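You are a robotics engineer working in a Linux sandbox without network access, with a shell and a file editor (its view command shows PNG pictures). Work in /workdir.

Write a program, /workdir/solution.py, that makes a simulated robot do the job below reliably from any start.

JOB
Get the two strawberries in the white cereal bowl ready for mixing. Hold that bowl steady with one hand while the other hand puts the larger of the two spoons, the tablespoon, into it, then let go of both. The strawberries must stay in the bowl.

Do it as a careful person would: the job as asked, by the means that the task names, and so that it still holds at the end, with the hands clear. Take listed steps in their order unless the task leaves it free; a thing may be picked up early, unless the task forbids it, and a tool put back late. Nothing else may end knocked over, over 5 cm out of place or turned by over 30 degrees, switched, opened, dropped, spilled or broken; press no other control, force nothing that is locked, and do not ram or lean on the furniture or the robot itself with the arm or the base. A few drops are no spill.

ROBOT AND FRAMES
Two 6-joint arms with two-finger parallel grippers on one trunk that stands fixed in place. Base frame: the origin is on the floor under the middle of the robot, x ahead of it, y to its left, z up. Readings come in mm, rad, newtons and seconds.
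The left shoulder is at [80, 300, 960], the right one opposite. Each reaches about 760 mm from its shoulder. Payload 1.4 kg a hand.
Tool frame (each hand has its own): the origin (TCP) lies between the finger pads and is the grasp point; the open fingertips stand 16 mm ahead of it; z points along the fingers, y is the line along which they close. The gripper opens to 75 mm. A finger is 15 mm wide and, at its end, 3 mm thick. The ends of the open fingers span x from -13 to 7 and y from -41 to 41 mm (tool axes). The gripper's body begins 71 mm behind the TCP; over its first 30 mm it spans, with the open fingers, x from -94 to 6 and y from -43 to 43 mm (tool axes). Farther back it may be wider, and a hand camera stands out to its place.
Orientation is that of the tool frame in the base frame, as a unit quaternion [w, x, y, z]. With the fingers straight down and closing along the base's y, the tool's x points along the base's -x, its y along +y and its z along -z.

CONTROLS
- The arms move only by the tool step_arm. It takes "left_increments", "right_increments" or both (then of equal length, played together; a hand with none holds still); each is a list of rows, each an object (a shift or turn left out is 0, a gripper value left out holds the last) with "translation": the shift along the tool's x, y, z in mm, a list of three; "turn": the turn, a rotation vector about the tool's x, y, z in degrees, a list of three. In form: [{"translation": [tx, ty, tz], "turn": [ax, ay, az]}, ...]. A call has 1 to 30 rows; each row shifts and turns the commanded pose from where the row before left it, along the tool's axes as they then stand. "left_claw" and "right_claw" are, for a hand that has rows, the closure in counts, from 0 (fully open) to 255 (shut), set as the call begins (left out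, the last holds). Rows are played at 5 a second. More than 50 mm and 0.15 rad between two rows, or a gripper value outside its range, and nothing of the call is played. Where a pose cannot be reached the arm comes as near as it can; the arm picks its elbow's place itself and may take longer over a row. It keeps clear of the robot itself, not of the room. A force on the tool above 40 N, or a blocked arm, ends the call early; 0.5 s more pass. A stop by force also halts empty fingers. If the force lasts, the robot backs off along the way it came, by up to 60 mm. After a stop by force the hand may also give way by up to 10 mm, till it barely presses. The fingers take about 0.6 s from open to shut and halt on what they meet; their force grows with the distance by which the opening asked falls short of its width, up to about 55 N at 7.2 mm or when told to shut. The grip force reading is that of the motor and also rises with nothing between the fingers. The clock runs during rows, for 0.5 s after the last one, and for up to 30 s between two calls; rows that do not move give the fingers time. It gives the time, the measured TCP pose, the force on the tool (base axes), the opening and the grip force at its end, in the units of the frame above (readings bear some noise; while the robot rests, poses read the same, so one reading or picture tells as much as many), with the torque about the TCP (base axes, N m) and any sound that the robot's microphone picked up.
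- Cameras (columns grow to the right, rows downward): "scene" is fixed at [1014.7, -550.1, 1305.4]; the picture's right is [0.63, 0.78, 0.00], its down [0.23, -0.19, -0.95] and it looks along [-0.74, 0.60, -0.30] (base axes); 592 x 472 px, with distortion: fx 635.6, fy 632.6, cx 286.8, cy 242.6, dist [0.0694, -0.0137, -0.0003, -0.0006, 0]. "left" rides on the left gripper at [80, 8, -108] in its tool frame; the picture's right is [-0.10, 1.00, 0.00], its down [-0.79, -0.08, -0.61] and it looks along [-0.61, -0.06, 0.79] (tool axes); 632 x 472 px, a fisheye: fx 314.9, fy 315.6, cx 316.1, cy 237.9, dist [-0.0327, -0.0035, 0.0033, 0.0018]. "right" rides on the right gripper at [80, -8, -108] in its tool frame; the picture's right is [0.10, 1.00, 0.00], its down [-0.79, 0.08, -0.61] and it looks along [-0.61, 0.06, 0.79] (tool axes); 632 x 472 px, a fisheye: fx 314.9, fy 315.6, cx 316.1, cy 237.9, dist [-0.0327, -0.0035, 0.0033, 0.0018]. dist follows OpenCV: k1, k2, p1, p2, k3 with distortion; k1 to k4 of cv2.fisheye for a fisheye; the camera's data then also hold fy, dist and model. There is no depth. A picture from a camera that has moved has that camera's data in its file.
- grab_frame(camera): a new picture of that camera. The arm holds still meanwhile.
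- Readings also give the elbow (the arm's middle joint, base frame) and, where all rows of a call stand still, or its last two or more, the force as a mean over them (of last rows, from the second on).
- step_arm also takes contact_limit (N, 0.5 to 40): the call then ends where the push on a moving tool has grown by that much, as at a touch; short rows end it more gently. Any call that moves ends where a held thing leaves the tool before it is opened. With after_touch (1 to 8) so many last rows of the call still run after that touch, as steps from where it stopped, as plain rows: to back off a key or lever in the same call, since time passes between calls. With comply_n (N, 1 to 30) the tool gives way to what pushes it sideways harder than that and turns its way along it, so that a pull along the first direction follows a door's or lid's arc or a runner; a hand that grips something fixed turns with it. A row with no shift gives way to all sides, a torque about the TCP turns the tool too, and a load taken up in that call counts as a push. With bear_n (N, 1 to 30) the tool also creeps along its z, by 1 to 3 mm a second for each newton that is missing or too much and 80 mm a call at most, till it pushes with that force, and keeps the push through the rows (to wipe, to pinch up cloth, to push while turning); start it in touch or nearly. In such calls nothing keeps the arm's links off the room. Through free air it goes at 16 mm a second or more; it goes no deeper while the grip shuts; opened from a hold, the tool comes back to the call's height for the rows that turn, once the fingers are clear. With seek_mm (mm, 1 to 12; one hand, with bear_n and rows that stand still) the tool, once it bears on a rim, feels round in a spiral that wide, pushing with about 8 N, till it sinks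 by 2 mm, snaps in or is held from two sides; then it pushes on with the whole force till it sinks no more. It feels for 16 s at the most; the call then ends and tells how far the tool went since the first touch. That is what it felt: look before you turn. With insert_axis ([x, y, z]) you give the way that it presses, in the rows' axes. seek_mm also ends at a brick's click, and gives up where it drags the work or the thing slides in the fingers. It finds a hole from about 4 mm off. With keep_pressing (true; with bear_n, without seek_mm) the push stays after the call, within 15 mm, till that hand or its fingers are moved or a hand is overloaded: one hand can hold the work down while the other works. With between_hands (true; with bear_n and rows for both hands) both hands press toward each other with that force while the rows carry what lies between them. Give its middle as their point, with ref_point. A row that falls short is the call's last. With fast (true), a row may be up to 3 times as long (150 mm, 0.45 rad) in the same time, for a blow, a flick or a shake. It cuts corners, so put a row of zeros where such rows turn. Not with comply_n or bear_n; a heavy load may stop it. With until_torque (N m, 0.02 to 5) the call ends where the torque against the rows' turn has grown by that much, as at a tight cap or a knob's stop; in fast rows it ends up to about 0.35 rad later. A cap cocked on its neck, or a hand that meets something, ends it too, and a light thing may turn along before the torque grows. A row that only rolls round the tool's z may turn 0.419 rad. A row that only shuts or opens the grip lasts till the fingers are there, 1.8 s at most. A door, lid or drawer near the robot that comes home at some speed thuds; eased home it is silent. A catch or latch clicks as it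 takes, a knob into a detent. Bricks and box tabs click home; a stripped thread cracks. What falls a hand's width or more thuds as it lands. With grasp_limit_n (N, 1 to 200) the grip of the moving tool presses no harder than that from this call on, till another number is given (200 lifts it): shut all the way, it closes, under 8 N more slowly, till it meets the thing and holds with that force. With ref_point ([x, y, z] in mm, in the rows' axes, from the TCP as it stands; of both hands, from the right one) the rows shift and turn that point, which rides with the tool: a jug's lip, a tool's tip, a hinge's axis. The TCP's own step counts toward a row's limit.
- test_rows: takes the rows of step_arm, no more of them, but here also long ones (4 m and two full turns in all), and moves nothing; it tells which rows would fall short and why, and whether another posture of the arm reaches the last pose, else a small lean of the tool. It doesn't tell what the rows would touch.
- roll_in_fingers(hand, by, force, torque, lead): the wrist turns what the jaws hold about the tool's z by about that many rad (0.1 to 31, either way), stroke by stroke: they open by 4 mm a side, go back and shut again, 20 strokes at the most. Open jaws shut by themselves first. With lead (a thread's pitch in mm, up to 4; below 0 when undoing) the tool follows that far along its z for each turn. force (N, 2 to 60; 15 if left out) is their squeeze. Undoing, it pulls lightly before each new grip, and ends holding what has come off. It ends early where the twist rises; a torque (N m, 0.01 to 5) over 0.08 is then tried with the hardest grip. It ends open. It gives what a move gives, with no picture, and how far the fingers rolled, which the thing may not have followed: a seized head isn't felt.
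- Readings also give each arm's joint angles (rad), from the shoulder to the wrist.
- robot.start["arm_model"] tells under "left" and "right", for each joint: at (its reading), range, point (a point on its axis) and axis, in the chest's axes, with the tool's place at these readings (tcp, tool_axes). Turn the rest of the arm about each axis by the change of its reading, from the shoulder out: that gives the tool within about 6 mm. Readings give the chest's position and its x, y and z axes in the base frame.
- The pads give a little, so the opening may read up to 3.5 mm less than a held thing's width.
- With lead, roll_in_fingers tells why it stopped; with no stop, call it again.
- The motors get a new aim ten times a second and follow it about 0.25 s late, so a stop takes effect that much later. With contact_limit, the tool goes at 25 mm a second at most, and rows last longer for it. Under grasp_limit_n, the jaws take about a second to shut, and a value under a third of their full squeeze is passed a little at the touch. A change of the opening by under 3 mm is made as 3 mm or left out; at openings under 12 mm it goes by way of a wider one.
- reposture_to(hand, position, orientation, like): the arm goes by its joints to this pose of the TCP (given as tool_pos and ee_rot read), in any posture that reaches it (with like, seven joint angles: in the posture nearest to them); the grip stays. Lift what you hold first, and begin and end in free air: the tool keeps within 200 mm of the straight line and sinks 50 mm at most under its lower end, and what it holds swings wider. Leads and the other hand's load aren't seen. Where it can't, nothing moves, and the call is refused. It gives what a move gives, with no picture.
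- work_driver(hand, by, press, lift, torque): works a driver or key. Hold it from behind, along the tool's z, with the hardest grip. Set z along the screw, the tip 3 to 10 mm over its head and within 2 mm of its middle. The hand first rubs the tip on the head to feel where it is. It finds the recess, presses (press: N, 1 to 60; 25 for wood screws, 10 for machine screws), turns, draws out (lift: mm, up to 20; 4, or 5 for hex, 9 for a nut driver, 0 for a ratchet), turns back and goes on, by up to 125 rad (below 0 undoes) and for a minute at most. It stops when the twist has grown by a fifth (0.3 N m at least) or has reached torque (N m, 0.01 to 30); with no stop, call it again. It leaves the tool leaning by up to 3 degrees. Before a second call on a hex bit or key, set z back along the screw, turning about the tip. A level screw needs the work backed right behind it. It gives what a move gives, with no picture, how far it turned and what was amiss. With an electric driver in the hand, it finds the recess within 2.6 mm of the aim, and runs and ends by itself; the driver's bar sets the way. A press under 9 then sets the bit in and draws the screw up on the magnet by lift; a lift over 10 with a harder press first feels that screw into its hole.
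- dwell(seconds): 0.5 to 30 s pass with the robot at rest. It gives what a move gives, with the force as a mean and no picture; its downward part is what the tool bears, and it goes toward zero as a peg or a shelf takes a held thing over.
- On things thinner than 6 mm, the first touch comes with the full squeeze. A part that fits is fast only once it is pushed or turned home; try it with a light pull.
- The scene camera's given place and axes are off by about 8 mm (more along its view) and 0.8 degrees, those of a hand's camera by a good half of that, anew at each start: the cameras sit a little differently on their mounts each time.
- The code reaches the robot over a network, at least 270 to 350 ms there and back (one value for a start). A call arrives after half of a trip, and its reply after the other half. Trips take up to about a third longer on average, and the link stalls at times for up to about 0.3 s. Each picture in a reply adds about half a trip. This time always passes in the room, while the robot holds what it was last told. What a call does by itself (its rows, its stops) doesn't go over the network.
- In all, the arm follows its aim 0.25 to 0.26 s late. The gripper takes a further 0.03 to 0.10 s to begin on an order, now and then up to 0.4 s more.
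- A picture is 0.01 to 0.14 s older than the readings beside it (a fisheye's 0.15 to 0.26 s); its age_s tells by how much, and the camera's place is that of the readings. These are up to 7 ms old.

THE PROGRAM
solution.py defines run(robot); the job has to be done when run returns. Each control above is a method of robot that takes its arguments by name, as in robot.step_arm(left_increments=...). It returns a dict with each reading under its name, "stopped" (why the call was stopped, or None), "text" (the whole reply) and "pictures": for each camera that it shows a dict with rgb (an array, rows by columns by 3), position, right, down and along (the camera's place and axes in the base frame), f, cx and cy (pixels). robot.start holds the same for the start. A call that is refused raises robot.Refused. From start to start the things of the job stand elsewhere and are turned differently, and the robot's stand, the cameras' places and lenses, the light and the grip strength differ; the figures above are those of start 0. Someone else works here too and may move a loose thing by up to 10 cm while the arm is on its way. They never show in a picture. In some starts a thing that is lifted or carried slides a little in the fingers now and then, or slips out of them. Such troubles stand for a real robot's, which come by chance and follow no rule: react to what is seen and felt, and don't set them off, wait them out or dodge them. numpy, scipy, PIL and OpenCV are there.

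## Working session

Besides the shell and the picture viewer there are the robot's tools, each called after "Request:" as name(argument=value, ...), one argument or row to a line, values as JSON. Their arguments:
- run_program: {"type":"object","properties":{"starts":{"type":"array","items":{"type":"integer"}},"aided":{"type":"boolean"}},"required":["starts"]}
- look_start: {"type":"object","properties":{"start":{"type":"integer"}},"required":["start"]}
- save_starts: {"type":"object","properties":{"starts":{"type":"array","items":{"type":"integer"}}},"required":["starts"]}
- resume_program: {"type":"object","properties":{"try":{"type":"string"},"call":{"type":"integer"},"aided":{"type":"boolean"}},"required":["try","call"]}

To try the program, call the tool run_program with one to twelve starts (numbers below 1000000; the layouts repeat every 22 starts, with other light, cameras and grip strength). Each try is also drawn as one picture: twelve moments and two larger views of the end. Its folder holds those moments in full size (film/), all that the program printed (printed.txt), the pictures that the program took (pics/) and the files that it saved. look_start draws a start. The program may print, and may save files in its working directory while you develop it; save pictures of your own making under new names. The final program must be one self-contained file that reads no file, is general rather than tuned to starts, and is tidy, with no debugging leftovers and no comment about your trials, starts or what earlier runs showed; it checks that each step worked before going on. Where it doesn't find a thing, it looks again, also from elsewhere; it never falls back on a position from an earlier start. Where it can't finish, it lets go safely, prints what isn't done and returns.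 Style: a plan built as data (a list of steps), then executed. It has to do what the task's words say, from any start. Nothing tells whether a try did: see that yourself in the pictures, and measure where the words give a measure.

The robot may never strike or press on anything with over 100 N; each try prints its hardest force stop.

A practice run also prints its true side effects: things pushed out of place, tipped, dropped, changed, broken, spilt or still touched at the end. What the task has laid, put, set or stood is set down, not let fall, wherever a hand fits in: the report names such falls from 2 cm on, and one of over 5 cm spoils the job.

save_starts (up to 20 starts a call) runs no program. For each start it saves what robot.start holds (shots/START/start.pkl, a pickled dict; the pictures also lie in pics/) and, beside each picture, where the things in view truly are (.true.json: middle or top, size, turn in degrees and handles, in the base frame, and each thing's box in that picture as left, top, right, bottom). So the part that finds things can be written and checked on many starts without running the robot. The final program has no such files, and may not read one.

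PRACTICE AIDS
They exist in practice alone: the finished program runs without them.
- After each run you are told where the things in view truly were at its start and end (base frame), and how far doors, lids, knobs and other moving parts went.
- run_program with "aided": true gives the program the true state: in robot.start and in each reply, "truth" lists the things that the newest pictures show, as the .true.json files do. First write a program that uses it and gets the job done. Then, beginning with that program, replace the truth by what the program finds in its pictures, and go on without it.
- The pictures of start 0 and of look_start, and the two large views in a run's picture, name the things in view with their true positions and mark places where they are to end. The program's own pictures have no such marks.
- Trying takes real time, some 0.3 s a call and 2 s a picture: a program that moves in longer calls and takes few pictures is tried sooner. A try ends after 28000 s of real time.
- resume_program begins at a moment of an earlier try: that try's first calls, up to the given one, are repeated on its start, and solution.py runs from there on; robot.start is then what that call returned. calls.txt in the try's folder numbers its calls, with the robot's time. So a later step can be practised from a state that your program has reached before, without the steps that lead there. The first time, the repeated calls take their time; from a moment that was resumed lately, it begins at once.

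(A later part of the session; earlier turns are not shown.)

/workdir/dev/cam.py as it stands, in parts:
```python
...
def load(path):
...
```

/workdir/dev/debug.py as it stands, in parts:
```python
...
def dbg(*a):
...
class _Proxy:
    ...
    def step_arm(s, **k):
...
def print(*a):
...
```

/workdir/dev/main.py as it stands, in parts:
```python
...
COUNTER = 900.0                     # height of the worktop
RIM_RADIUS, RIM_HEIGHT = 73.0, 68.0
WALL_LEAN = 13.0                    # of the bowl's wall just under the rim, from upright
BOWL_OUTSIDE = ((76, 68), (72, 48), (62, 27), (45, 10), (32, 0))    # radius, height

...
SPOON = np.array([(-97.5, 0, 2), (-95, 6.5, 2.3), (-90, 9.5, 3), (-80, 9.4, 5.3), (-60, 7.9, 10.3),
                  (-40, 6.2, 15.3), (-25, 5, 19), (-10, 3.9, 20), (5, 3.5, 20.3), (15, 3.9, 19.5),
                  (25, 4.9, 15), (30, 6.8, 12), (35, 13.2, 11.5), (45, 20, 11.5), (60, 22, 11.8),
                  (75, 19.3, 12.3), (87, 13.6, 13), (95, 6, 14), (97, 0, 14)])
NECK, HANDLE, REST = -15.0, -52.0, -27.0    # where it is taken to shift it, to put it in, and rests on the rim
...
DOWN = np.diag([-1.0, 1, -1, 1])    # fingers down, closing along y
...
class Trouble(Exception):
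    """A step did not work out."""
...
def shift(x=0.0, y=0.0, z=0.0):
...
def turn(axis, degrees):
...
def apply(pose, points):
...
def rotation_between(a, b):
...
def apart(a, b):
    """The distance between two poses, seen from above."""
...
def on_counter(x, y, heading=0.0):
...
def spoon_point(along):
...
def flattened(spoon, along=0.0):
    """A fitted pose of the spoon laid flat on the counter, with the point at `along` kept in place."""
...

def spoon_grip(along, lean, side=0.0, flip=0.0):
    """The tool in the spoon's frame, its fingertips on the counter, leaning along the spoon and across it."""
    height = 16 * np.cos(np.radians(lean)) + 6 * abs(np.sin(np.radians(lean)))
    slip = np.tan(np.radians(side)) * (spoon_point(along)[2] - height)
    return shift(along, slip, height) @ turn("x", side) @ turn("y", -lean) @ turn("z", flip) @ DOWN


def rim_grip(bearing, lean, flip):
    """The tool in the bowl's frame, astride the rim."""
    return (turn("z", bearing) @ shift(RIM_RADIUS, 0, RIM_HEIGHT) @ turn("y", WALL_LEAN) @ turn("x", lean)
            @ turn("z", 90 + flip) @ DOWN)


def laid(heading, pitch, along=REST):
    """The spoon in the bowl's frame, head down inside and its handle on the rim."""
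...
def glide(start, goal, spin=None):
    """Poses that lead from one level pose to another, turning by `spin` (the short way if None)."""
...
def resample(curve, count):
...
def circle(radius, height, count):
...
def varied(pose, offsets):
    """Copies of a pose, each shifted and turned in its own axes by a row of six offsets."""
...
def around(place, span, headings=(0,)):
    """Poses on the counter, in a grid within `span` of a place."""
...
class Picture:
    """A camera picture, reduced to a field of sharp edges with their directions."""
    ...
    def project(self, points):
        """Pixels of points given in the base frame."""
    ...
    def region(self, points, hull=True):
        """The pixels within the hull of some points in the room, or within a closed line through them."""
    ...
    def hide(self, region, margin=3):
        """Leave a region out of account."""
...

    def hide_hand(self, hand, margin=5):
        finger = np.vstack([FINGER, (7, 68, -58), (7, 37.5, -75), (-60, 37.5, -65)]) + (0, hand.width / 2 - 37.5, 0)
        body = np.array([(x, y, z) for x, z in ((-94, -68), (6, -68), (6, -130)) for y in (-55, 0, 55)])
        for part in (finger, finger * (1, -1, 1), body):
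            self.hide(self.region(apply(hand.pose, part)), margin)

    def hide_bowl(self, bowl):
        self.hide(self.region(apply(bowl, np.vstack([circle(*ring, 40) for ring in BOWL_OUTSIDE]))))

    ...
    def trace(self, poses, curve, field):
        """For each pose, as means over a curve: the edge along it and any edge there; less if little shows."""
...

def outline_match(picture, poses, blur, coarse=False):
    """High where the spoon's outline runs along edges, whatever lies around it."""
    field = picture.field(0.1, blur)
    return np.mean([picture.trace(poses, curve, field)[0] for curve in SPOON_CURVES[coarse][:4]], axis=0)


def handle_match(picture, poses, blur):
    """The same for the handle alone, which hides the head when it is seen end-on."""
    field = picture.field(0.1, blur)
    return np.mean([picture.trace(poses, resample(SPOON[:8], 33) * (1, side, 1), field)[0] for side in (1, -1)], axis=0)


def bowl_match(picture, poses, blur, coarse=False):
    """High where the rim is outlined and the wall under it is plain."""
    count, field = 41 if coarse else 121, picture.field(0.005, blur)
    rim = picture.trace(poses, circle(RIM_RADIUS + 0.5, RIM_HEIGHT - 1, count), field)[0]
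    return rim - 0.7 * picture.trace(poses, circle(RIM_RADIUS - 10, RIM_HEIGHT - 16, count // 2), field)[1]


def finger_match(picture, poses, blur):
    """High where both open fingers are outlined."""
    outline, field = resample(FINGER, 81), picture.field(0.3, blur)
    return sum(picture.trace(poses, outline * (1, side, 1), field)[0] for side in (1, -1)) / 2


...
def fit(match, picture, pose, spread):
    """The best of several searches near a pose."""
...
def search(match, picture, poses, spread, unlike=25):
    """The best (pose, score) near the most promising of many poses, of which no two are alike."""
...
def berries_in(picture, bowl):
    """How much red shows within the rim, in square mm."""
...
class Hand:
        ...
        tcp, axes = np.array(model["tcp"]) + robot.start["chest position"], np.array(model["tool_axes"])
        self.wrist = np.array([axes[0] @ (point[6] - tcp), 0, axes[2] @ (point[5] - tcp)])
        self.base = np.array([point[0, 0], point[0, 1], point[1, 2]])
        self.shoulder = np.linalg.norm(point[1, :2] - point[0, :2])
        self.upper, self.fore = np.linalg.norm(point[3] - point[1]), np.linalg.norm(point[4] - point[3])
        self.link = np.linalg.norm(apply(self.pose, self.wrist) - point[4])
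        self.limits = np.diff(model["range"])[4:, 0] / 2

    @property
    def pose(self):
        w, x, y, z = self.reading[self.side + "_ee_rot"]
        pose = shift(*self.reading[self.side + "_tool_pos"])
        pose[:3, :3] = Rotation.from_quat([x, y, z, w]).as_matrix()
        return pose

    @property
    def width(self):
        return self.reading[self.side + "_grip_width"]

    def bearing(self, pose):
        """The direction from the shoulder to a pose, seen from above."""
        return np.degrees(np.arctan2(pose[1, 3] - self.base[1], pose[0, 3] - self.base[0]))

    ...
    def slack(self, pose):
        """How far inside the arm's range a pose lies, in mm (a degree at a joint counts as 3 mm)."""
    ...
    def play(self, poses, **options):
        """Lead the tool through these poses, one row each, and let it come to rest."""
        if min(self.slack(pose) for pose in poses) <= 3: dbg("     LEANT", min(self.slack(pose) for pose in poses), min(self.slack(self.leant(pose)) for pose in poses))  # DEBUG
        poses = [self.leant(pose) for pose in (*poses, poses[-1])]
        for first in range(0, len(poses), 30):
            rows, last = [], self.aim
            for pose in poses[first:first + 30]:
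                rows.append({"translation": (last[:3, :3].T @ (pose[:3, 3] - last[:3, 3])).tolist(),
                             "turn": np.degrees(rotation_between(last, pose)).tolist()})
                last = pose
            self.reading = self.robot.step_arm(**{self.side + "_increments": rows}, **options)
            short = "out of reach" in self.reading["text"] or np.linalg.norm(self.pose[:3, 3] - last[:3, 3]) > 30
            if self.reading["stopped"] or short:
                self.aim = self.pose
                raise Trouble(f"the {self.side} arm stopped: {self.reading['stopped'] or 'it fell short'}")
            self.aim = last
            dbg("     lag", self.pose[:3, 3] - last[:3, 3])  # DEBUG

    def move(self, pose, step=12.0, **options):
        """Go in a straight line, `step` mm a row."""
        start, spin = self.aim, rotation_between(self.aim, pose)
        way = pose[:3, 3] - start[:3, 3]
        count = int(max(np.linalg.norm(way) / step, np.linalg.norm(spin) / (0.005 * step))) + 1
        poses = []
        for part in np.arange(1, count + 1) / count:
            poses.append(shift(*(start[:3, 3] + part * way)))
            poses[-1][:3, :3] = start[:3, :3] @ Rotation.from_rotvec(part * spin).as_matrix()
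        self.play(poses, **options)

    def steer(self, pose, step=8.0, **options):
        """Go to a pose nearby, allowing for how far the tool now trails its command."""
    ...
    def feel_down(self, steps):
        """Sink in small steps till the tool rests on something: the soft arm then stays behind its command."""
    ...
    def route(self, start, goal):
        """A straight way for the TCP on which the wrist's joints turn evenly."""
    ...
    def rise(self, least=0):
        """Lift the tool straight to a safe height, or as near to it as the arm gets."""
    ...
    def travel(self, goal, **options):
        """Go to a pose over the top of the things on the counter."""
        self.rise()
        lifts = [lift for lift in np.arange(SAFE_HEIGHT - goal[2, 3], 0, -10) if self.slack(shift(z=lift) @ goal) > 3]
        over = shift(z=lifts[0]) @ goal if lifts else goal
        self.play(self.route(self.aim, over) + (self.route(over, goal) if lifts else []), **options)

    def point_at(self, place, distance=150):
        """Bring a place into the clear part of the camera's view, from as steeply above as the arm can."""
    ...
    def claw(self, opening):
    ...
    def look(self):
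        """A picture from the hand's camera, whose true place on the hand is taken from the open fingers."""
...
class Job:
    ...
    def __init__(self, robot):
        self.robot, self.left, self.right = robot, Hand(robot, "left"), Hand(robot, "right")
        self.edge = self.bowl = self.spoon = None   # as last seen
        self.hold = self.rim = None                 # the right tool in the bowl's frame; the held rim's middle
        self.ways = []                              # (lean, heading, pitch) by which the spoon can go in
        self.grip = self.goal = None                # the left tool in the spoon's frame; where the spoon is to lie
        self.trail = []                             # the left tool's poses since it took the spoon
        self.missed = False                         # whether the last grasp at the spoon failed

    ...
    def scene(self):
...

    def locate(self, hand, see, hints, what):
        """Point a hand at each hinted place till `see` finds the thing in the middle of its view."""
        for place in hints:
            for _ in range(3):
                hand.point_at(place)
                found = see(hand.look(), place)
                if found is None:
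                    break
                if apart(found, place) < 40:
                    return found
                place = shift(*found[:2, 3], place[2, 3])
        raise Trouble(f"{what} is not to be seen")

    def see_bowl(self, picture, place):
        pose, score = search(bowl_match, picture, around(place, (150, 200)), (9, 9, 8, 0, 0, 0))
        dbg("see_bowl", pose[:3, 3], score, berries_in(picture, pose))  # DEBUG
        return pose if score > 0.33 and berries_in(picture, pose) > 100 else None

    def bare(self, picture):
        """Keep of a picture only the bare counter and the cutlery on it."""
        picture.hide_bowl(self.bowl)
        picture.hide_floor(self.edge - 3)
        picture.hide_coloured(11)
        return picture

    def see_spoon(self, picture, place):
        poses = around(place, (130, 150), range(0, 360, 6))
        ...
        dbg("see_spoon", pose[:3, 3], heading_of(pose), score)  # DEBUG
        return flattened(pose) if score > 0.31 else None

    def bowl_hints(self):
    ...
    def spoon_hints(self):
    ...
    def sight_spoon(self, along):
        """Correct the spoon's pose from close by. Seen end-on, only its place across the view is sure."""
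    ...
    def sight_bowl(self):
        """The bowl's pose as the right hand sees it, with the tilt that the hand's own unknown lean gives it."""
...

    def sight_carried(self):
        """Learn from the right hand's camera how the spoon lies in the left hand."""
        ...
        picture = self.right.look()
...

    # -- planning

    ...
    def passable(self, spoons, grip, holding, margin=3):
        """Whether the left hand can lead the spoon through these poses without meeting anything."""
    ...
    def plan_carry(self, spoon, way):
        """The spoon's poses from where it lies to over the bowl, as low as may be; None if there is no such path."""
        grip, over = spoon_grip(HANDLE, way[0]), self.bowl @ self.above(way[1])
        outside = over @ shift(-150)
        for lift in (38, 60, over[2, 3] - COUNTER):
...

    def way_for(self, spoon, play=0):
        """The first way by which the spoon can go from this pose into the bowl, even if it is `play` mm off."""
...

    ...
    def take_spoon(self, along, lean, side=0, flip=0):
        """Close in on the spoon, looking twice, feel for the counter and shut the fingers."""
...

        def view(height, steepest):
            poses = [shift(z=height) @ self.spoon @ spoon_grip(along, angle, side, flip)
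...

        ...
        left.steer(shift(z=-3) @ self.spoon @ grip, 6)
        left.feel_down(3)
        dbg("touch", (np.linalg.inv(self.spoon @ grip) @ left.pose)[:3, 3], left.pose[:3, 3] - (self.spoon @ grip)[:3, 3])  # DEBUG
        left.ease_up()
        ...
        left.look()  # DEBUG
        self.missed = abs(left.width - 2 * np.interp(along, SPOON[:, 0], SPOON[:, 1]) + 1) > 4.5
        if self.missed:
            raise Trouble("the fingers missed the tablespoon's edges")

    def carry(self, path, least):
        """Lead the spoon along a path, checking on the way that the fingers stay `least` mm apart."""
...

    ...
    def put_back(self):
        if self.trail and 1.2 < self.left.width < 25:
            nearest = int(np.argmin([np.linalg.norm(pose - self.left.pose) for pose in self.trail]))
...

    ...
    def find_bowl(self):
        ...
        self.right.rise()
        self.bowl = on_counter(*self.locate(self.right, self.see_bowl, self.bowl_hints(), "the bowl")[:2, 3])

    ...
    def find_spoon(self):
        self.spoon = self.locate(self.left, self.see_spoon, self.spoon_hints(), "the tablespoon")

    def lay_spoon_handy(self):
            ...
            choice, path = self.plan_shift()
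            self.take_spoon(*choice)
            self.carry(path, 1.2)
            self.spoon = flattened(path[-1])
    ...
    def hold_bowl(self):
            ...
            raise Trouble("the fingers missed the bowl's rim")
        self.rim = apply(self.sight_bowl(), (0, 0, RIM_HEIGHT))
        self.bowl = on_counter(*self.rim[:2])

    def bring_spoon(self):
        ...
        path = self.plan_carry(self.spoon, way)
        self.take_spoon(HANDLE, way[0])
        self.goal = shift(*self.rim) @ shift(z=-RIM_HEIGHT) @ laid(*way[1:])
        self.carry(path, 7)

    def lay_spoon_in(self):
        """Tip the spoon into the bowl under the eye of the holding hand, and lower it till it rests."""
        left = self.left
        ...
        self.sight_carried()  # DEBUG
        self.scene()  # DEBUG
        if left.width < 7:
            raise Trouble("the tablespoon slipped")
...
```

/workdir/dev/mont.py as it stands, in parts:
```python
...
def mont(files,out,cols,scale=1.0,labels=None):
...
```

View /workdir/dev/m0.png

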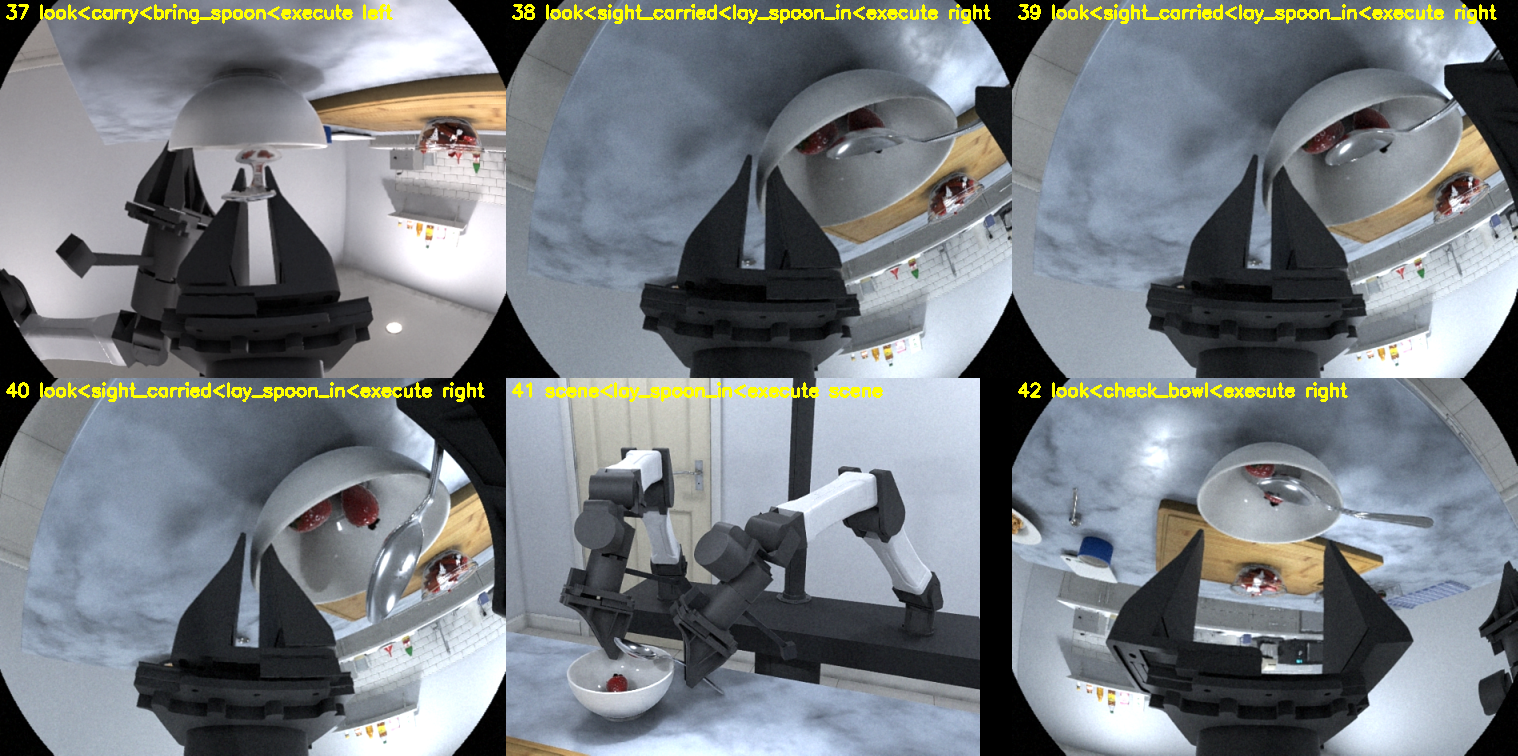

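```bash
cd /workdir/dev && cat t_car2.py | head -50; cat mont.py; cat > above_pics.py <<'E'
import pickle,glob,re,sys
import numpy as np
out=[]
for d in sorted(glob.glob('../runs/0*_start*')):
    try: L=pickle.load(open(d+'/log.pkl','rb')); txt=open(d+'/dbg.txt').read().split('\n')
    except Exception as e: continue
    way=None;rim=None
    for line in txt:
        if line.startswith('way '): way=eval(line[4:])
        m=re.match(r'sight_bowl .* rim (\[.*\])',line)
        if m: rim=eval(m.group(1))
        m=re.match(r'\s+c\d+ pic (\d+) left look<carry<bring_spoon',line)
        if m:
            i=int(m.group(1))
            if len(L[i])>=7 and L[i][3][2,3]>990: 
                mounts=[eval(re.match(r'mount left (\[.*?\])',l).group(1)) for l in txt if l.startswith('mount left [')]
                out.append((d.split('/')[-1],i,way,rim,mounts[0] if mounts else None,L[i]))
pickle.dump(out,open('above.pkl','wb'))
print(len(out),[(o[0],o[2]) for o in out])
from mont import *
mont([cv2.convertScaleAbs(o[5][2]['pictures']['left']['rgb'][...,::-1].copy(),alpha=1.2) for o in out[-20:]],'m0.png',5,0.5,[o[0]+str(o[2]) for o in out[-20:]])
E
python above_pics.py
```

```text
from t_car import *
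E=[]
for pat in ('009_*','012_*'):
  for name,k,p,reck,true,rim in cases(pat):
    across=range(-24,25,4);offsets=np.array(list(itertools.product(across, range(-12, 13, 4), across, [0], (-4,0,4), [0])), float);pose,s=search(outline_match,p,varied(reck,offsets),(4,4,4,0,3,2),12)
    G=turn('z',-heading_of(true))[:3,:3];row=[]
    ray=pose[:3,3]-p.eye;ray/=np.linalg.norm(ray);d=(pose-reck)[:3,3]
    for w in (0,0.25,0.5,1): row.append(G@(reck[:3,3]+d-(1-w)*(d@ray)*ray-true[:3,3]))
    row.append(np.degrees(rotation_between(true,reck)));row.append(np.degrees(rotation_between(true,pose)))
    E.append(row)
E=np.array(E)
for i,n in enumerate(['w0','w.25','w.5','w1','rot reck','rot fit']): print(n,E[:,i].mean(0).round(1),E[:,i].std(0).round(1),np.abs(E[:,i]).max(0).round(1))
import cv2,numpy as np,sys
def mont(files,out,cols,scale=1.0,labels=None):
    ims=[]
    for i,f in enumerate(files):
        im=cv2.imread(f) if isinstance(f,str) else f
        im=cv2.resize(im,None,fx=scale,fy=scale,interpolation=cv2.INTER_AREA if scale<1 else cv2.INTER_CUBIC)
        if labels: cv2.putText(im,str(labels[i]),(5,18),0,0.6,(0,255,255),2)
        ims.append(im)
    h=max(i.shape[0] for i in ims);w=max(i.shape[1] for i in ims)
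    rows=(len(ims)+cols-1)//cols
    M=np.zeros((rows*h,cols*w,3),np.uint8)
    for i,im in enumerate(ims):
        M[(i//cols)*h:(i//cols)*h+im.shape[0],(i%cols)*w:(i%cols)*w+im.shape[1]]=im
    cv2.imwrite(out,M)
24 [('008_start71', (42, -62, 20)), ('008_start77', (45, -62, 20)), ('009_start102', (48, -62, 17)), ('009_start107', (72, -52, 17)), ('009_start88', (66, -62, 20)), ('009_start90', (45, -62, 20)), ('009_start92', (45, -62, 20)), ('009_start95', (45, -57, 20)), ('009_start97', (51, -57, 20)), ('009_start99', (45, -62, 20)), ('012_start110', (63, -57, 20)), ('012_start110', (66, -62, 20)), ('012_start111', (51, -57, 20)), ('012_start112', (45, -57, 20)), ('012_start114', (45, -62, 20)), ('012_start115', (42, -62, 20)), ('012_start123', (42, -62, 20)), ('012_start127', (45, -57, 14)), ('012_start127', (45, -47, 14)), ('012_start129', (72, -57, 17)), ('013_start122', (57, -62, 20)), ('013_start127', (45, -57, 14)), ('013_start132', (63, -57, 20)), ('013_start151', (72, -52, 20))]
```

View /workdir/dev/m0.png

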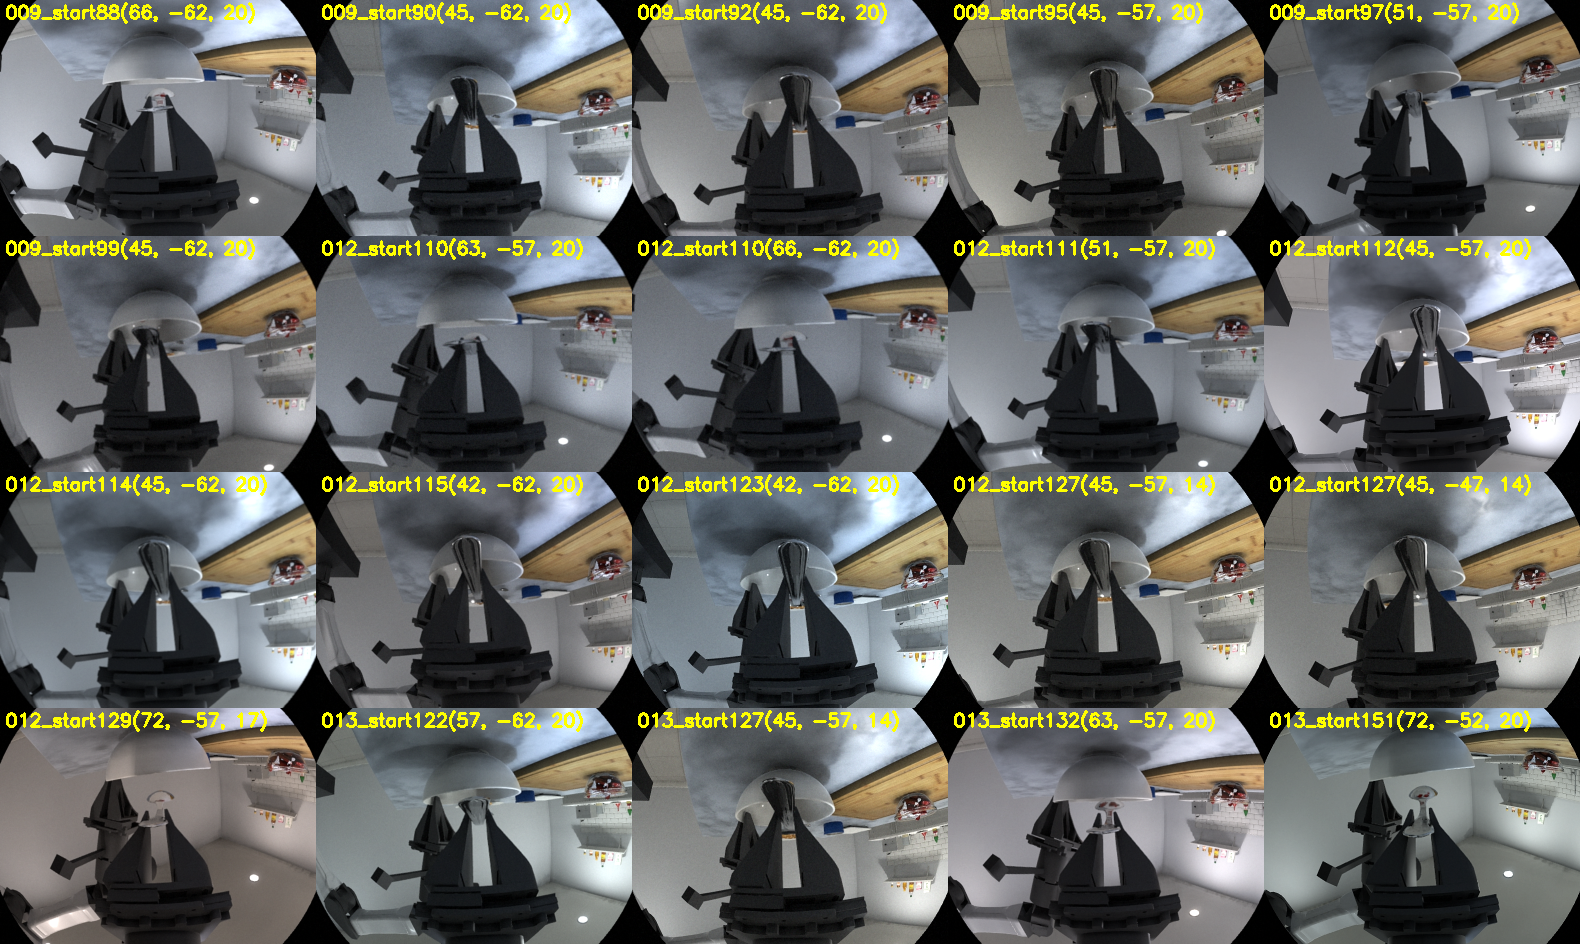

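```bash
cd /workdir/dev && cat t_car.py | head -40; cat > t_side.py <<'E'
import pickle,sys
src=open('main.py').read()
def dbg(*a): pass
exec(src)
from mont import mont
A=pickle.load(open('above.pkl','rb'))
PROF=np.array([(75,67),(73.5,58),(71,48),(67,37),(61.5,27),(54,18),(45,10)],float)
def flank(bowl,eye):
    x,y,z=apply(np.linalg.inv(bowl),eye)
    r,h=resample(PROF,25).T
    phi=np.arccos(np.clip((r-np.gradient(r,h)*(h-z))/np.hypot(x,y),-1,1))
    return [np.c_[r*np.cos(np.arctan2(y,x)+s*phi),r*np.sin(np.arctan2(y,x)+s*phi),h] for s in (1,-1)]
FLOOR=0.005
def side_match(picture,poses,blur,coarse=False):
    field=picture.field(FLOOR,blur)
    curves=[circle(RIM_RADIUS+0.5,RIM_HEIGHT-1,121)]+flank(poses[0],picture.eye)
    return np.mean([picture.trace(poses,c,field)[0] for c in curves],axis=0)
class H: pass
def truth_pose(t):
    return shift(*t['centre'])@turn('z',t['yaw'])@turn('y',t['tilt'])
def cases():
    for name,i,way,rim,mount,rec in A:
        tag,c,r,lp,rp,lw,rw=rec
        T={t['name']:t for t in r['truth']}
        if 'tablespoon' not in T: continue
        p=Picture(r['pictures']['left'],lp[:3,:3]@np.array(mount if mount else (0,0,0)))
        h=H();h.pose=lp;h.width=lw;p.hide_hand(h,5)
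        grip=spoon_grip(HANDLE,way[0]);reck=lp@np.linalg.inv(grip)
        p.hide(p.region(apply(reck,np.vstack([SPOON[:7]*(1,1,1),SPOON[:7]*(1,-1,1)]))),6)
        yield name,way,p,reck,shift(*rim)@shift(z=-RIM_HEIGHT),T,r
if __name__=='__main__':
    E=[];ims=[]
    for name,way,p,reck,bowl,T,r in cases():
        offsets=np.zeros((13**3,6));offsets[:,:3]=np.mgrid[-36:37:6,-36:37:6,-36:37:6].reshape(3,-1).T
        pose,s=search(side_match,p,varied(bowl,offsets),(5,5,5,2.5,2.5,0),15)
        # true spoon's grip point relative to the true rim's middle
        sp=T['tablespoon'];tb=np.array(T['dessert bowl']['centre'])+(0,0,34)
        ts=truth_pose(sp)@shift(z=-10)
        G=turn('z',-sp['yaw'])[:3,:3]
        true=apply(ts,spoon_point(REST))-tb
        e0=G@(apply(reck,spoon_point(REST))-apply(bowl,(0,0,68))-true)
        e1=G@(apply(reck,spoon_point(REST))-apply(pose,(0,0,68))-true)
        e2=G@(np.linalg.inv(pose)[:3,:3]@(apply(reck,spoon_point(REST))-apply(pose,(0,0,68)))-true)
        print(name,way,'tilt',sp['tilt'],e0.round(),e1.round(),e2.round(),np.degrees(rotation_between(np.eye(4),pose)).round(1),round(s,2))
        E.append([e0,e1,e2])
        im=cv2.convertScaleAbs(r['pictures']['left']['rgb'][...,::-1].copy(),alpha=1.4)
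        im=cv2.resize(im,None,fx=2,fy=2,interpolation=cv2.INTER_CUBIC)
        for c in [circle(RIM_RADIUS+0.5,RIM_HEIGHT-1,61)]+flank(pose,p.eye):
            for q in p.project(apply(pose,c))*2+0.5: cv2.circle(im,(int(q[0]),int(q[1])),1,(0,0,255),-1)
        ims.append(im[40:560,340:940])
    E=np.array(E)
    for k in range(3): print(E[:,k].mean(0).round(1),E[:,k].std(0).round(1),np.abs(E[:,k]).max(0).round(1))
    mont(ims[-8:],'m0.png',4,0.65)
E
python t_side.py
```

```text
from data import *
from mont import *
import data,sys,re,time
def cases(pattern):
    for d in sorted(glob.glob('/workdir/runs/'+pattern)):
        if not os.path.exists(d+'/dbg.txt'): continue
        L=open(d+'/dbg.txt').read().split('\n');lean=rim=None;info={}
        for l in L:
            if l.startswith('way '): lean=eval(l[4:])[0];k=0
            if l.startswith('sight_bowl'): rim=np.array(eval(l.split('rim ')[1]))
            m=re.search(r'pic (\d+) right look<sight_carried',l)
            if m: info[int(m[1])]=(lean,rim,k);k+=1
        for name,p,T in log_set(d.split('/')[-1],('right',),'sight_carried'):
            if 'tablespoon' not in T or T['tablespoon']['tilt']>60: continue
            lean,rim,k=info[int(name.split(':')[1])]
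            p.hide_hand(H(p.L,p.w[0]),3)
            t=T['tablespoon'];b=T['dessert bowl']['centre']
            true=shift(*(np.array(t['centre'])-(b[0],b[1],968)+rim))@turn('z',t['yaw'])@turn('y',t['tilt']-4+(0))@shift(z=-10)
            yield name,k,p,p.L@np.linalg.inv(spoon_grip(HANDLE,lean)),true,rim
if __name__=='__main__':
    ims=[];lab=[]
    for name,k,p,reck,true,rim in cases(sys.argv[1]):
        across=range(-24,25,4);offsets=np.array(list(itertools.product(across, range(-12, 13, 4), across, [0], (-4,0,4), [0])), float);pose,s=search(outline_match,p,varied(reck,offsets),(4,4,4,0,3,2),12)
        p2,s2=fit(outline_match,p,true,(4,4,4,0,3,2))
        G=turn('z',-heading_of(true))[:3,:3]
        print(name,k,'reck',(G@(reck-true)[:3,3]).round(0),'fit',(G@(pose-true)[:3,3]).round(0),round(s,2),'| from true',(G@(p2-true)[:3,3]).round(0),round(s2,2))
        if np.linalg.norm((pose-true)[:3,3])>16:
            im=bgr(p);draw(p,im,pose,SPOON_CURVES[False][:4],(0,0,255));draw(p,im,p2,SPOON_CURVES[False][:4],(0,255,0));ims.append(im[0:330,290:632]);lab.append(name[4:])
    if ims: mont(ims[:10],'m0.png',5,1,lab)
008_start71 (42, -62, 20) tilt 5 [18. -8. 15.] [ 8. -6. -4.] [ 9. -5. -1.] [-1.2 -2.3  0. ] 0.66
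008_start77 (45, -62, 20) tilt 164 [-63.   0.  17.] [-61.   1.   9.] [-62.   0.   8.] [-0.2  1.2  0. ] 0.67
009_start102 (48, -62, 17) tilt 4 [ 3. -5. -5.] [-0. -1. -2.] [-0. -1. -2.] [-0.1  0.3  0. ] 0.63
009_start107 (72, -52, 17) tilt 7 [ -2.   1. -10.] [-29.  11.  -0.] [-30.   8.  -2.] [-0.7  3.1  0. ] 0.55
009_start88 (66, -62, 20) tilt 5 [ 12. -11.   9.] [ 1.  4. -1.] [-0.  6. -3.] [ 2.3 -1.8  0. ] 0.47
009_start90 (45, -62, 20) tilt 6 [18. -7.  3.] [ 2.  2. -8.] [ 4.  3. -3.] [-1.6 -4.   0. ] 0.56
009_start92 (45, -62, 20) tilt 4 [ 11. -14.   6.] [  6.  -3. -12.] [ 8. -3. -6.] [-3.6 -2.   0. ] 0.55
009_start95 (45, -57, 20) tilt 4 [ 16. -10.   9.] [ 8. -3. -8.] [10. -5. -4.] [-4.1  1.3  0. ] 0.52
009_start97 (51, -57, 20) tilt 2 [-10.  -3.   1.] [-11.   4.   8.] [-12.  -1.   7.] [-1.8  5.1  0. ] 0.57
009_start99 (45, -62, 20) tilt 7 [ 0. -1. 11.] [-1.  3.  2.] [-1.  3.  1.] [0.3 0.8 0. ] 0.63
012_start110 (63, -57, 20) tilt 4 [ 15. -11.   9.] [-13.  -6.  -1.] [-14.  -4.  -5.] [ 2.8 -0.9  0. ] 0.36
012_start110 (66, -62, 20) tilt 2 [ 16. -10.   9.] [13. -2. -8.] [14. -1. -5.] [-1.  -2.7  0. ] 0.45
012_start111 (51, -57, 20) tilt 4 [ 5. -5.  7.] [-3. -4. -2.] [-2. -2. -1.] [ 1.1 -3.3  0. ] 0.64
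012_start112 (45, -57, 20) tilt 5 [ 17. -12.  11.] [-1.  1. -1.] [1. 2. 5.] [-2.9 -2.5  0. ] 0.59
012_start114 (45, -62, 20) tilt 3 [ 14. -18.   8.] [  7.  -2. -10.] [10. -2. -3.] [-3.7 -2.8  0. ] 0.62
012_start115 (42, -62, 20) tilt 5 [10. -5.  9.] [ 1. -4. -9.] [ 3. -4. -7.] [-1.6 -0.7  0. ] 0.66
012_start123 (42, -62, 20) tilt 1 [ 13. -14.  -0.] [ 5. -1. -9.] [ 7. -1. -3.] [-3.  -2.3  0. ] 0.65
012_start127 (45, -57, 14) tilt 2 [ 8. -9. 21.] [ 5. -1. -4.] [ 6. -1.  0.] [-2.8 -1.9  0. ] 0.66
012_start127 (45, -47, 14) tilt 1 [  7. -12.  20.] [ 7. -0. -6.] [ 8. -1. -1.] [-3.1 -1.5  0. ] 0.56
012_start129 (72, -57, 17) tilt 3 [-8.  5. -9.] [-7. -0.  1.] [-7. -2. -0.] [-0.7  2.   0. ] 0.53
013_start122 (57, -62, 20) tilt 2 [  8. -13.  -1.] [-2. -3. -2.] [-1. -4.  1.] [-2.   0.7  0. ] 0.49
013_start127 (45, -57, 14) tilt 8 [  8. -12.  21.] [ 7. -1. -5.] [ 8. -2. -1.] [-2.9 -1.3  0. ] 0.66
013_start132 (63, -57, 20) tilt 9 [12. -9. 13.] [-4.  2.  2.] [-4.  4.  2.] [ 1.9 -3.4  0. ] 0.5
013_start151 (72, -52, 20) tilt 4 [-2.  1. -8.] [-2. -1.  1.] [-3. -3.  0.] [-0.9  2.6  0. ] 0.6
[ 5.3 -7.6  7.1] [16.2  5.6  8.9] [62.8 17.5 21.3]
[-2.7 -0.3 -2.9] [14.9  3.5  5.2] [61.1 10.9 12.1]
[-2.  -0.5 -1. ] [15.5  3.2  3.7] [61.5  8.   8.3]
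```

View /workdir/dev/m0.png

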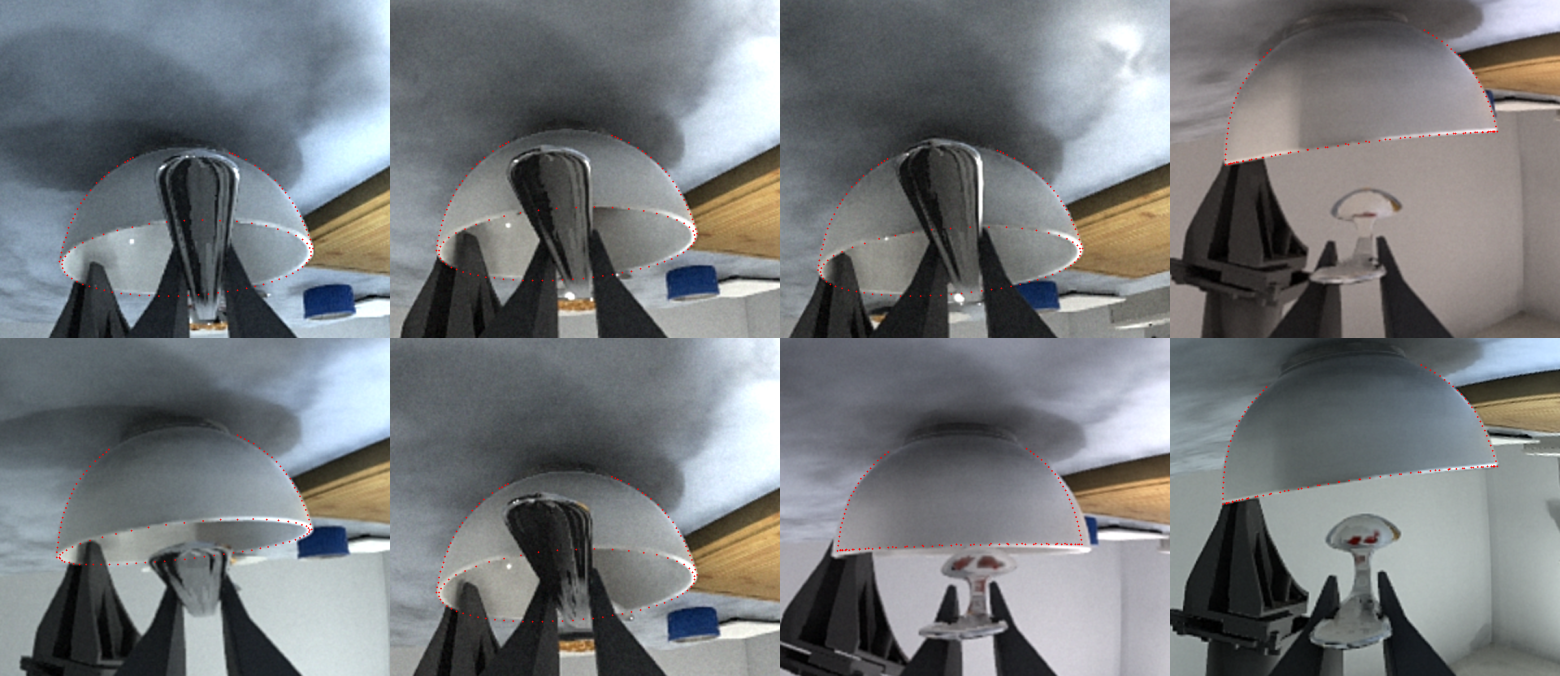

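```bash
cd /workdir/dev && cat > t_side2.py <<'E'
from t_side import *
import t_side,time
E=[]
C=list(cases())
for mode in (0,1,2):
  E=[];t0=time.time()
  for name,way,p,reck,bowl,T,r in C:
    if '77' in name: continue
    if mode==0:
        pose,s=fit(side_match,p,bowl,(13,13,13,2.5,2.5,0))
    elif mode==1:
        pose,s=fit(side_match,p,bowl,(13,13,13,2.5,2.5,0));pose,s=max([(pose,s),fit(side_match,p,pose,(6,6,4,2,2,0))],key=lambda i:i[1])
    else:
        offsets=np.zeros((11**3,6));offsets[:,:3]=np.mgrid[-30:31:6,-30:31:6,-30:31:6].reshape(3,-1).T
        pose,s=search(side_match,p,varied(bowl,offsets),(8,8,6,2.5,2.5,0),15)
    sp=T['tablespoon'];tb=np.array(T['dessert bowl']['centre'])+(0,0,34)
    ts=truth_pose(sp)@shift(z=-10);G=turn('z',-sp['yaw'])[:3,:3]
    true=apply(ts,spoon_point(REST))-tb
    e2=G@(np.linalg.inv(pose)[:3,:3]@(apply(reck,spoon_point(REST))-apply(pose,(0,0,68)))-true)
    E.append([*e2,s])
  E=np.array(E);print(mode,round(time.time()-t0),E.mean(0).round(2),E.std(0).round(2),np.abs(E).max(0).round(1),E[:,3].min().round(2));print(E[:,0].round().astype(int).tolist())
E
python t_side2.py
```

```text
0 6 [ 2.77 -0.86 -1.57  0.56] [5.96 2.52 2.95 0.08] [14.1  4.7  6.6  0.7] 0.33
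[9, 0, 0, 3, 4, 8, 10, -12, -2, 0, 14, -2, 3, 9, 2, 7, 6, 8, -7, -1, 8, -1, -3]
1 10 [ 2.93 -0.94 -1.4   0.57] [5.8  2.55 3.05 0.08] [14.1  4.7  6.6  0.7] 0.34
[9, 0, -1, 3, 4, 8, 10, -10, -2, 0, 14, -2, 3, 9, 2, 7, 7, 8, -7, 0, 9, -1, -3]
2 7 [-0.11 -0.89 -1.39  0.57] [11.27  3.54  3.12  0.07] [36.8  9.7  6.7  0.7] 0.42
[9, 0, -24, 0, 4, 8, 10, -13, -2, -37, 14, -2, 3, 10, 2, 7, 6, 8, -7, 0, 8, -4, -3]
```

```bash
cd /workdir/dev && cp main.py main_v3.py && python - <<'E'
s=open('main.py').read()
def rep(a,b,n=1):
    global s
    assert s.count(a)==n,(s.count(a),a)
    s=s.replace(a,b)
def cut(a,b,new=''):
    global s
    i=s.index(a);j=s.index(b,i)
    s=s[:i]+new+s[j:]
rep("BOWL_OUTSIDE = ((76, 68), (72, 48), (62, 27), (45, 10), (32, 0))    # radius, height",
    "BOWL_OUTSIDE = np.array([(75, 67), (73.5, 58), (71, 48), (67, 37), (61.5, 27), (54, 18), (45, 10)])  # radius, height")
rep("""        self.hide(self.region(apply(bowl, np.vstack([circle(*ring, 40) for ring in BOWL_OUTSIDE]))))""",
    """        self.hide(self.region(apply(bowl, np.vstack([circle(*ring, 40) for ring in (*BOWL_OUTSIDE, (32, 0))]))), 5)""")
cut('def spoon_grip(','def rim_grip(','''def spoon_grip(along, lean, side=0.0, flip=0.0, lift=0.0):
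    """The tool astride the spoon, in its frame: leaning along it and across it, the tips `lift` over the counter."""
    height = lift + 16 * np.cos(np.radians(lean)) + 6 * abs(np.sin(np.radians(lean)))
    aside = np.tan(np.radians(side)) * (spoon_point(along)[2] - height)
    return shift(along, aside, height) @ turn("x", side) @ turn("y", -lean) @ turn("z", flip) @ DOWN


''')
cut('def outline_match(','def bowl_match(','''def handle_match(picture, poses, blur):
    """High where the handle is outlined; seen end-on, it hides the head."""
    outline, field = resample(SPOON[:8], 33), picture.field(0.1, blur)
    return sum(picture.trace(poses, outline * (1, side, 1), field)[0] for side in (1, -1)) / 2


''')
rep('def finger_match(','''def profile_match(picture, poses, blur):
    """High where the rim and both flanks of a bowl seen from the side are outlined."""
    (x, y, z), (radius, height) = apply(np.linalg.inv(poses[0]), picture.eye), resample(BOWL_OUTSIDE, 25).T
    grazing = np.arccos(np.clip((radius - np.gradient(radius, height) * (height - z)) / np.hypot(x, y), -1, 1))
    curves = [np.stack([radius * np.cos(angle), radius * np.sin(angle), height], 1)
              for angle in (np.arctan2(y, x) + grazing, np.arctan2(y, x) - grazing)]
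    curves.append(circle(RIM_RADIUS + 0.5, RIM_HEIGHT - 1, 121))
    return np.mean([picture.trace(poses, curve, picture.field(0.005, blur))[0] for curve in curves], axis=0)


def finger_match(''')
rep("""    def hide_hand(self, hand, margin=5):""","""    def hide_hand(self, hand, margin):""")
# play
cut('''            self.reading = self.robot.step_arm(**{self.side''','''    def move(''','''            lag = self.lag
            self.reading = self.robot.step_arm(**{self.side + "_increments": rows}, **options)
            self.aim = self.pose if self.reading["stopped"] else last
            dbg("     lag", self.pose[:3, 3] - last[:3, 3], np.degrees(np.linalg.norm(rotation_between(self.pose, last))))  # DEBUG
            if self.reading["stopped"] or self.lag > max(30, lag + 5):
                raise Trouble(f"the {self.side} arm {self.reading['stopped'] or 'is held up'}")

''')
rep('''    def bearing(self, pose):''','''    @property
    def lag(self):
        return np.linalg.norm(self.pose[:3, 3] - self.aim[:3, 3])

    def bearing(self, pose):''')
rep('''        self.rise()
        lifts = [''','''        self.rise()
        if self.lag > 18 or np.linalg.norm(rotation_between(self.aim, self.pose)) > 0.06:
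            dbg("     RESYNC", self.lag)  # DEBUG
            self.aim = self.pose        # too much for free air: the arm has changed a command that it could not follow
        lifts = [''')
# locate with bars
cut('    def locate(','    def bare(','''    def locate(self, hand, see, hints, what):
        """Point a hand at each hinted place till `see` finds the thing in the middle of its view, at first clearly."""
        for least in (0.31, 0.25):
            for place in hints():
                for _ in range(3):
                    hand.point_at(place)
                    found, score = see(hand.look(), place)
                    if score < least:
                        break
                    if apart(found, place) < 40:
                        return found
                    place = shift(*found[:2, 3], place[2, 3])
        raise Trouble(f"{what} is not to be seen")

    @staticmethod
    def see_bowl(picture, place):
        pose, score = search(bowl_match, picture, around(place, (150, 200)), (9, 9, 8, 0, 0, 0))
        dbg("see_bowl", pose[:3, 3], score, berries_in(picture, pose))  # DEBUG
        return on_counter(*pose[:2, 3]), score if berries_in(picture, pose) > 100 else 0

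''')
rep("        return flattened(pose) if score > 0.31 else None","        return flattened(pose), score")
rep('''self.bowl = on_counter(*self.locate(self.right, self.see_bowl, self.bowl_hints(), "the bowl")[:2, 3])''','''self.bowl = self.locate(self.right, self.see_bowl, self.bowl_hints, "the bowl")''')
rep('self.spoon_hints(), "the','self.spoon_hints, "the')
cut('    def sight_carried(','    # -- planning','''    def sight_rest(self):
        """Move the spoon's goal to the rim as the carrying hand's own camera sees it."""
        picture = self.left.look()
        handle = np.vstack([SPOON[:7], SPOON[:7] * (1, -1, 1)])
        picture.hide(picture.region(apply(self.left.pose @ np.linalg.inv(self.grip), handle)), 6)
        bowl, score = fit(profile_match, picture, self.bowl, (13, 13, 13, 2.5, 2.5, 0))
        rest = apply(self.lie, spoon_point(REST))
        dbg("sight_rest", apply(bowl, rest) - apply(self.bowl, rest), np.degrees(rotation_between(self.bowl, bowl)), score)  # DEBUG
        if score > 0.3:
            self.goal = shift(*(apply(bowl, rest) - apply(self.bowl, rest))) @ self.bowl @ self.lie

''')
rep("        self.hold = self.rim = None                 # the right tool in the bowl's frame; the held rim's middle\n",
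    "        self.hold = self.lie = None                 # the right tool and the laid spoon, in the bowl's frame\n")
rep('''        self.rim = apply(self.sight_bowl(), (0, 0, RIM_HEIGHT))
        self.bowl = on_counter(*self.rim[:2])
''','''        self.bowl = on_counter(*apply(self.sight_bowl(), (0, 0, RIM_HEIGHT))[:2])
''')
rep('''        self.goal = shift(*self.rim) @ shift(z=-RIM_HEIGHT) @ laid(*way[1:])
''','''        self.lie = laid(*way[1:])
        self.goal = self.bowl @ self.lie
''')
cut('''        """Tip the spoon into the bowl under''','''        self.scene()  # DEBUG
        if left.width < 7''','''        """Tip the spoon into the bowl and lower it, looking at each stage, till it rests."""
        left = self.left
        for height in (27, 10):
            self.sight_rest()
            left.steer(shift(z=height) @ self.goal @ self.grip)
        left.feel_down(3)
        left.look()  # DEBUG
''')
# carry path
cut('''        outside = over @ shift(-150)''','''    def way_for(''','''        for lift, spin in itertools.product((26, 38, 50, 65, 80, over[2, 3] - COUNTER), (0, 25)):
            beside = shift(y=140) @ over @ turn("z", spin)
            stops = [spoon, shift(z=lift) @ spoon, shift(z=COUNTER + lift - over[2, 3]) @ beside, beside, over]
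            path = [pose for start, goal in zip(stops, stops[1:]) for pose in glide(start, goal)]
            if self.passable([spoon], grip, True, 15) and self.passable(path, grip, True):
                return path
        return None

''')
rep('''"""The spoon's poses from where it lies to over the bowl, as low as may be; None if there is no such path."""''',
    '''"""The spoon's poses up to over the bowl, low until it is well away from the counter's edge; or None."""''')
# take_spoon
cut('''        def view(height, steepest):''','''        left.feel_down(3)
        dbg("touch"''','''        def astride(lift, steepest=90):
            poses = [self.spoon @ spoon_grip(along, angle, side, flip, lift) for angle in (*range(steepest, lean, 3), lean)]
            return next((pose for pose in poses if left.slack(pose) > 8), poses[-1])

        left.travel(astride(52, 15))
        self.sight_spoon(along)
        left.play(left.route(left.aim, astride(28, 48)), **left.claw(40))
        self.sight_spoon(along)
        left.steer(astride(16), 10, **left.claw(28))
        left.steer(astride(-3), 6)
''')
cut('''        self.missed = abs(left.width''','''    def carry(''','''        self.missed = abs(left.width - 2 * np.interp(along, SPOON[:, 0], SPOON[:, 1]) + 1) > 4.5

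''')
rep('''            self.take_spoon(*choice)
            self.carry(path, 1.2)''','''            self.take_spoon(*choice)
            self.carry(path, 0.6)       # for this it may also be held by its faces''')
rep('''        self.take_spoon(HANDLE, way[0])
''','''        self.take_spoon(HANDLE, way[0])
        if self.missed:
            raise Trouble("the fingers missed the handle's edges")
''')
rep("if self.trail and 1.2 < self.left.width < 25:","if self.trail and 0.6 < self.left.width < 25:")
open('main.py','w').write(s)
E
cat t_plan.py; grep -h "w 0\.[0-9]* \|w 1\.[0-9]* " ../runs/0{09,1}*/dbg.txt | grep -o " w [01]\.[0-9]" | sort | uniq -c
```

```text
from data import *
import data,time,sys
msgs=[]
data.dbg=lambda *a:msgs.append(a)
for i in range(22):
    class Rb: start=pickle.load(open(f'/workdir/shots/{i}/start.pkl','rb'))
    T=things(json.load(open(f'/workdir/shots/{i}/pics/000_scene.true.json'))['things'])
    j=Job(Rb);j.bowl=bpose(T['dessert bowl']);j.edge=j.bowl[0,3]-155;j.spoon=spose(T['tablespoon']);msgs.clear();t0=time.time()
    try:
        j.plan_ways()
        for k in range(4):
            w=j.way_for(j.spoon,8)
            if w: break
            c,path=j.plan_shift();j.spoon=flattened(path[-1])
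    except Trouble as e: w=e
    print(i,T['dessert bowl']['centre'][:2],T['tablespoon']['centre'][:2],T['tablespoon']['yaw'],msgs[0][1],j.ways[:1],[(m[1],m[2],round(m[3]),m[4]) for m in msgs if m[0]=='shift'],w,round(time.time()-t0,1))
      8  w 0.0
      2  w 1.1
      1  w 1.5
```

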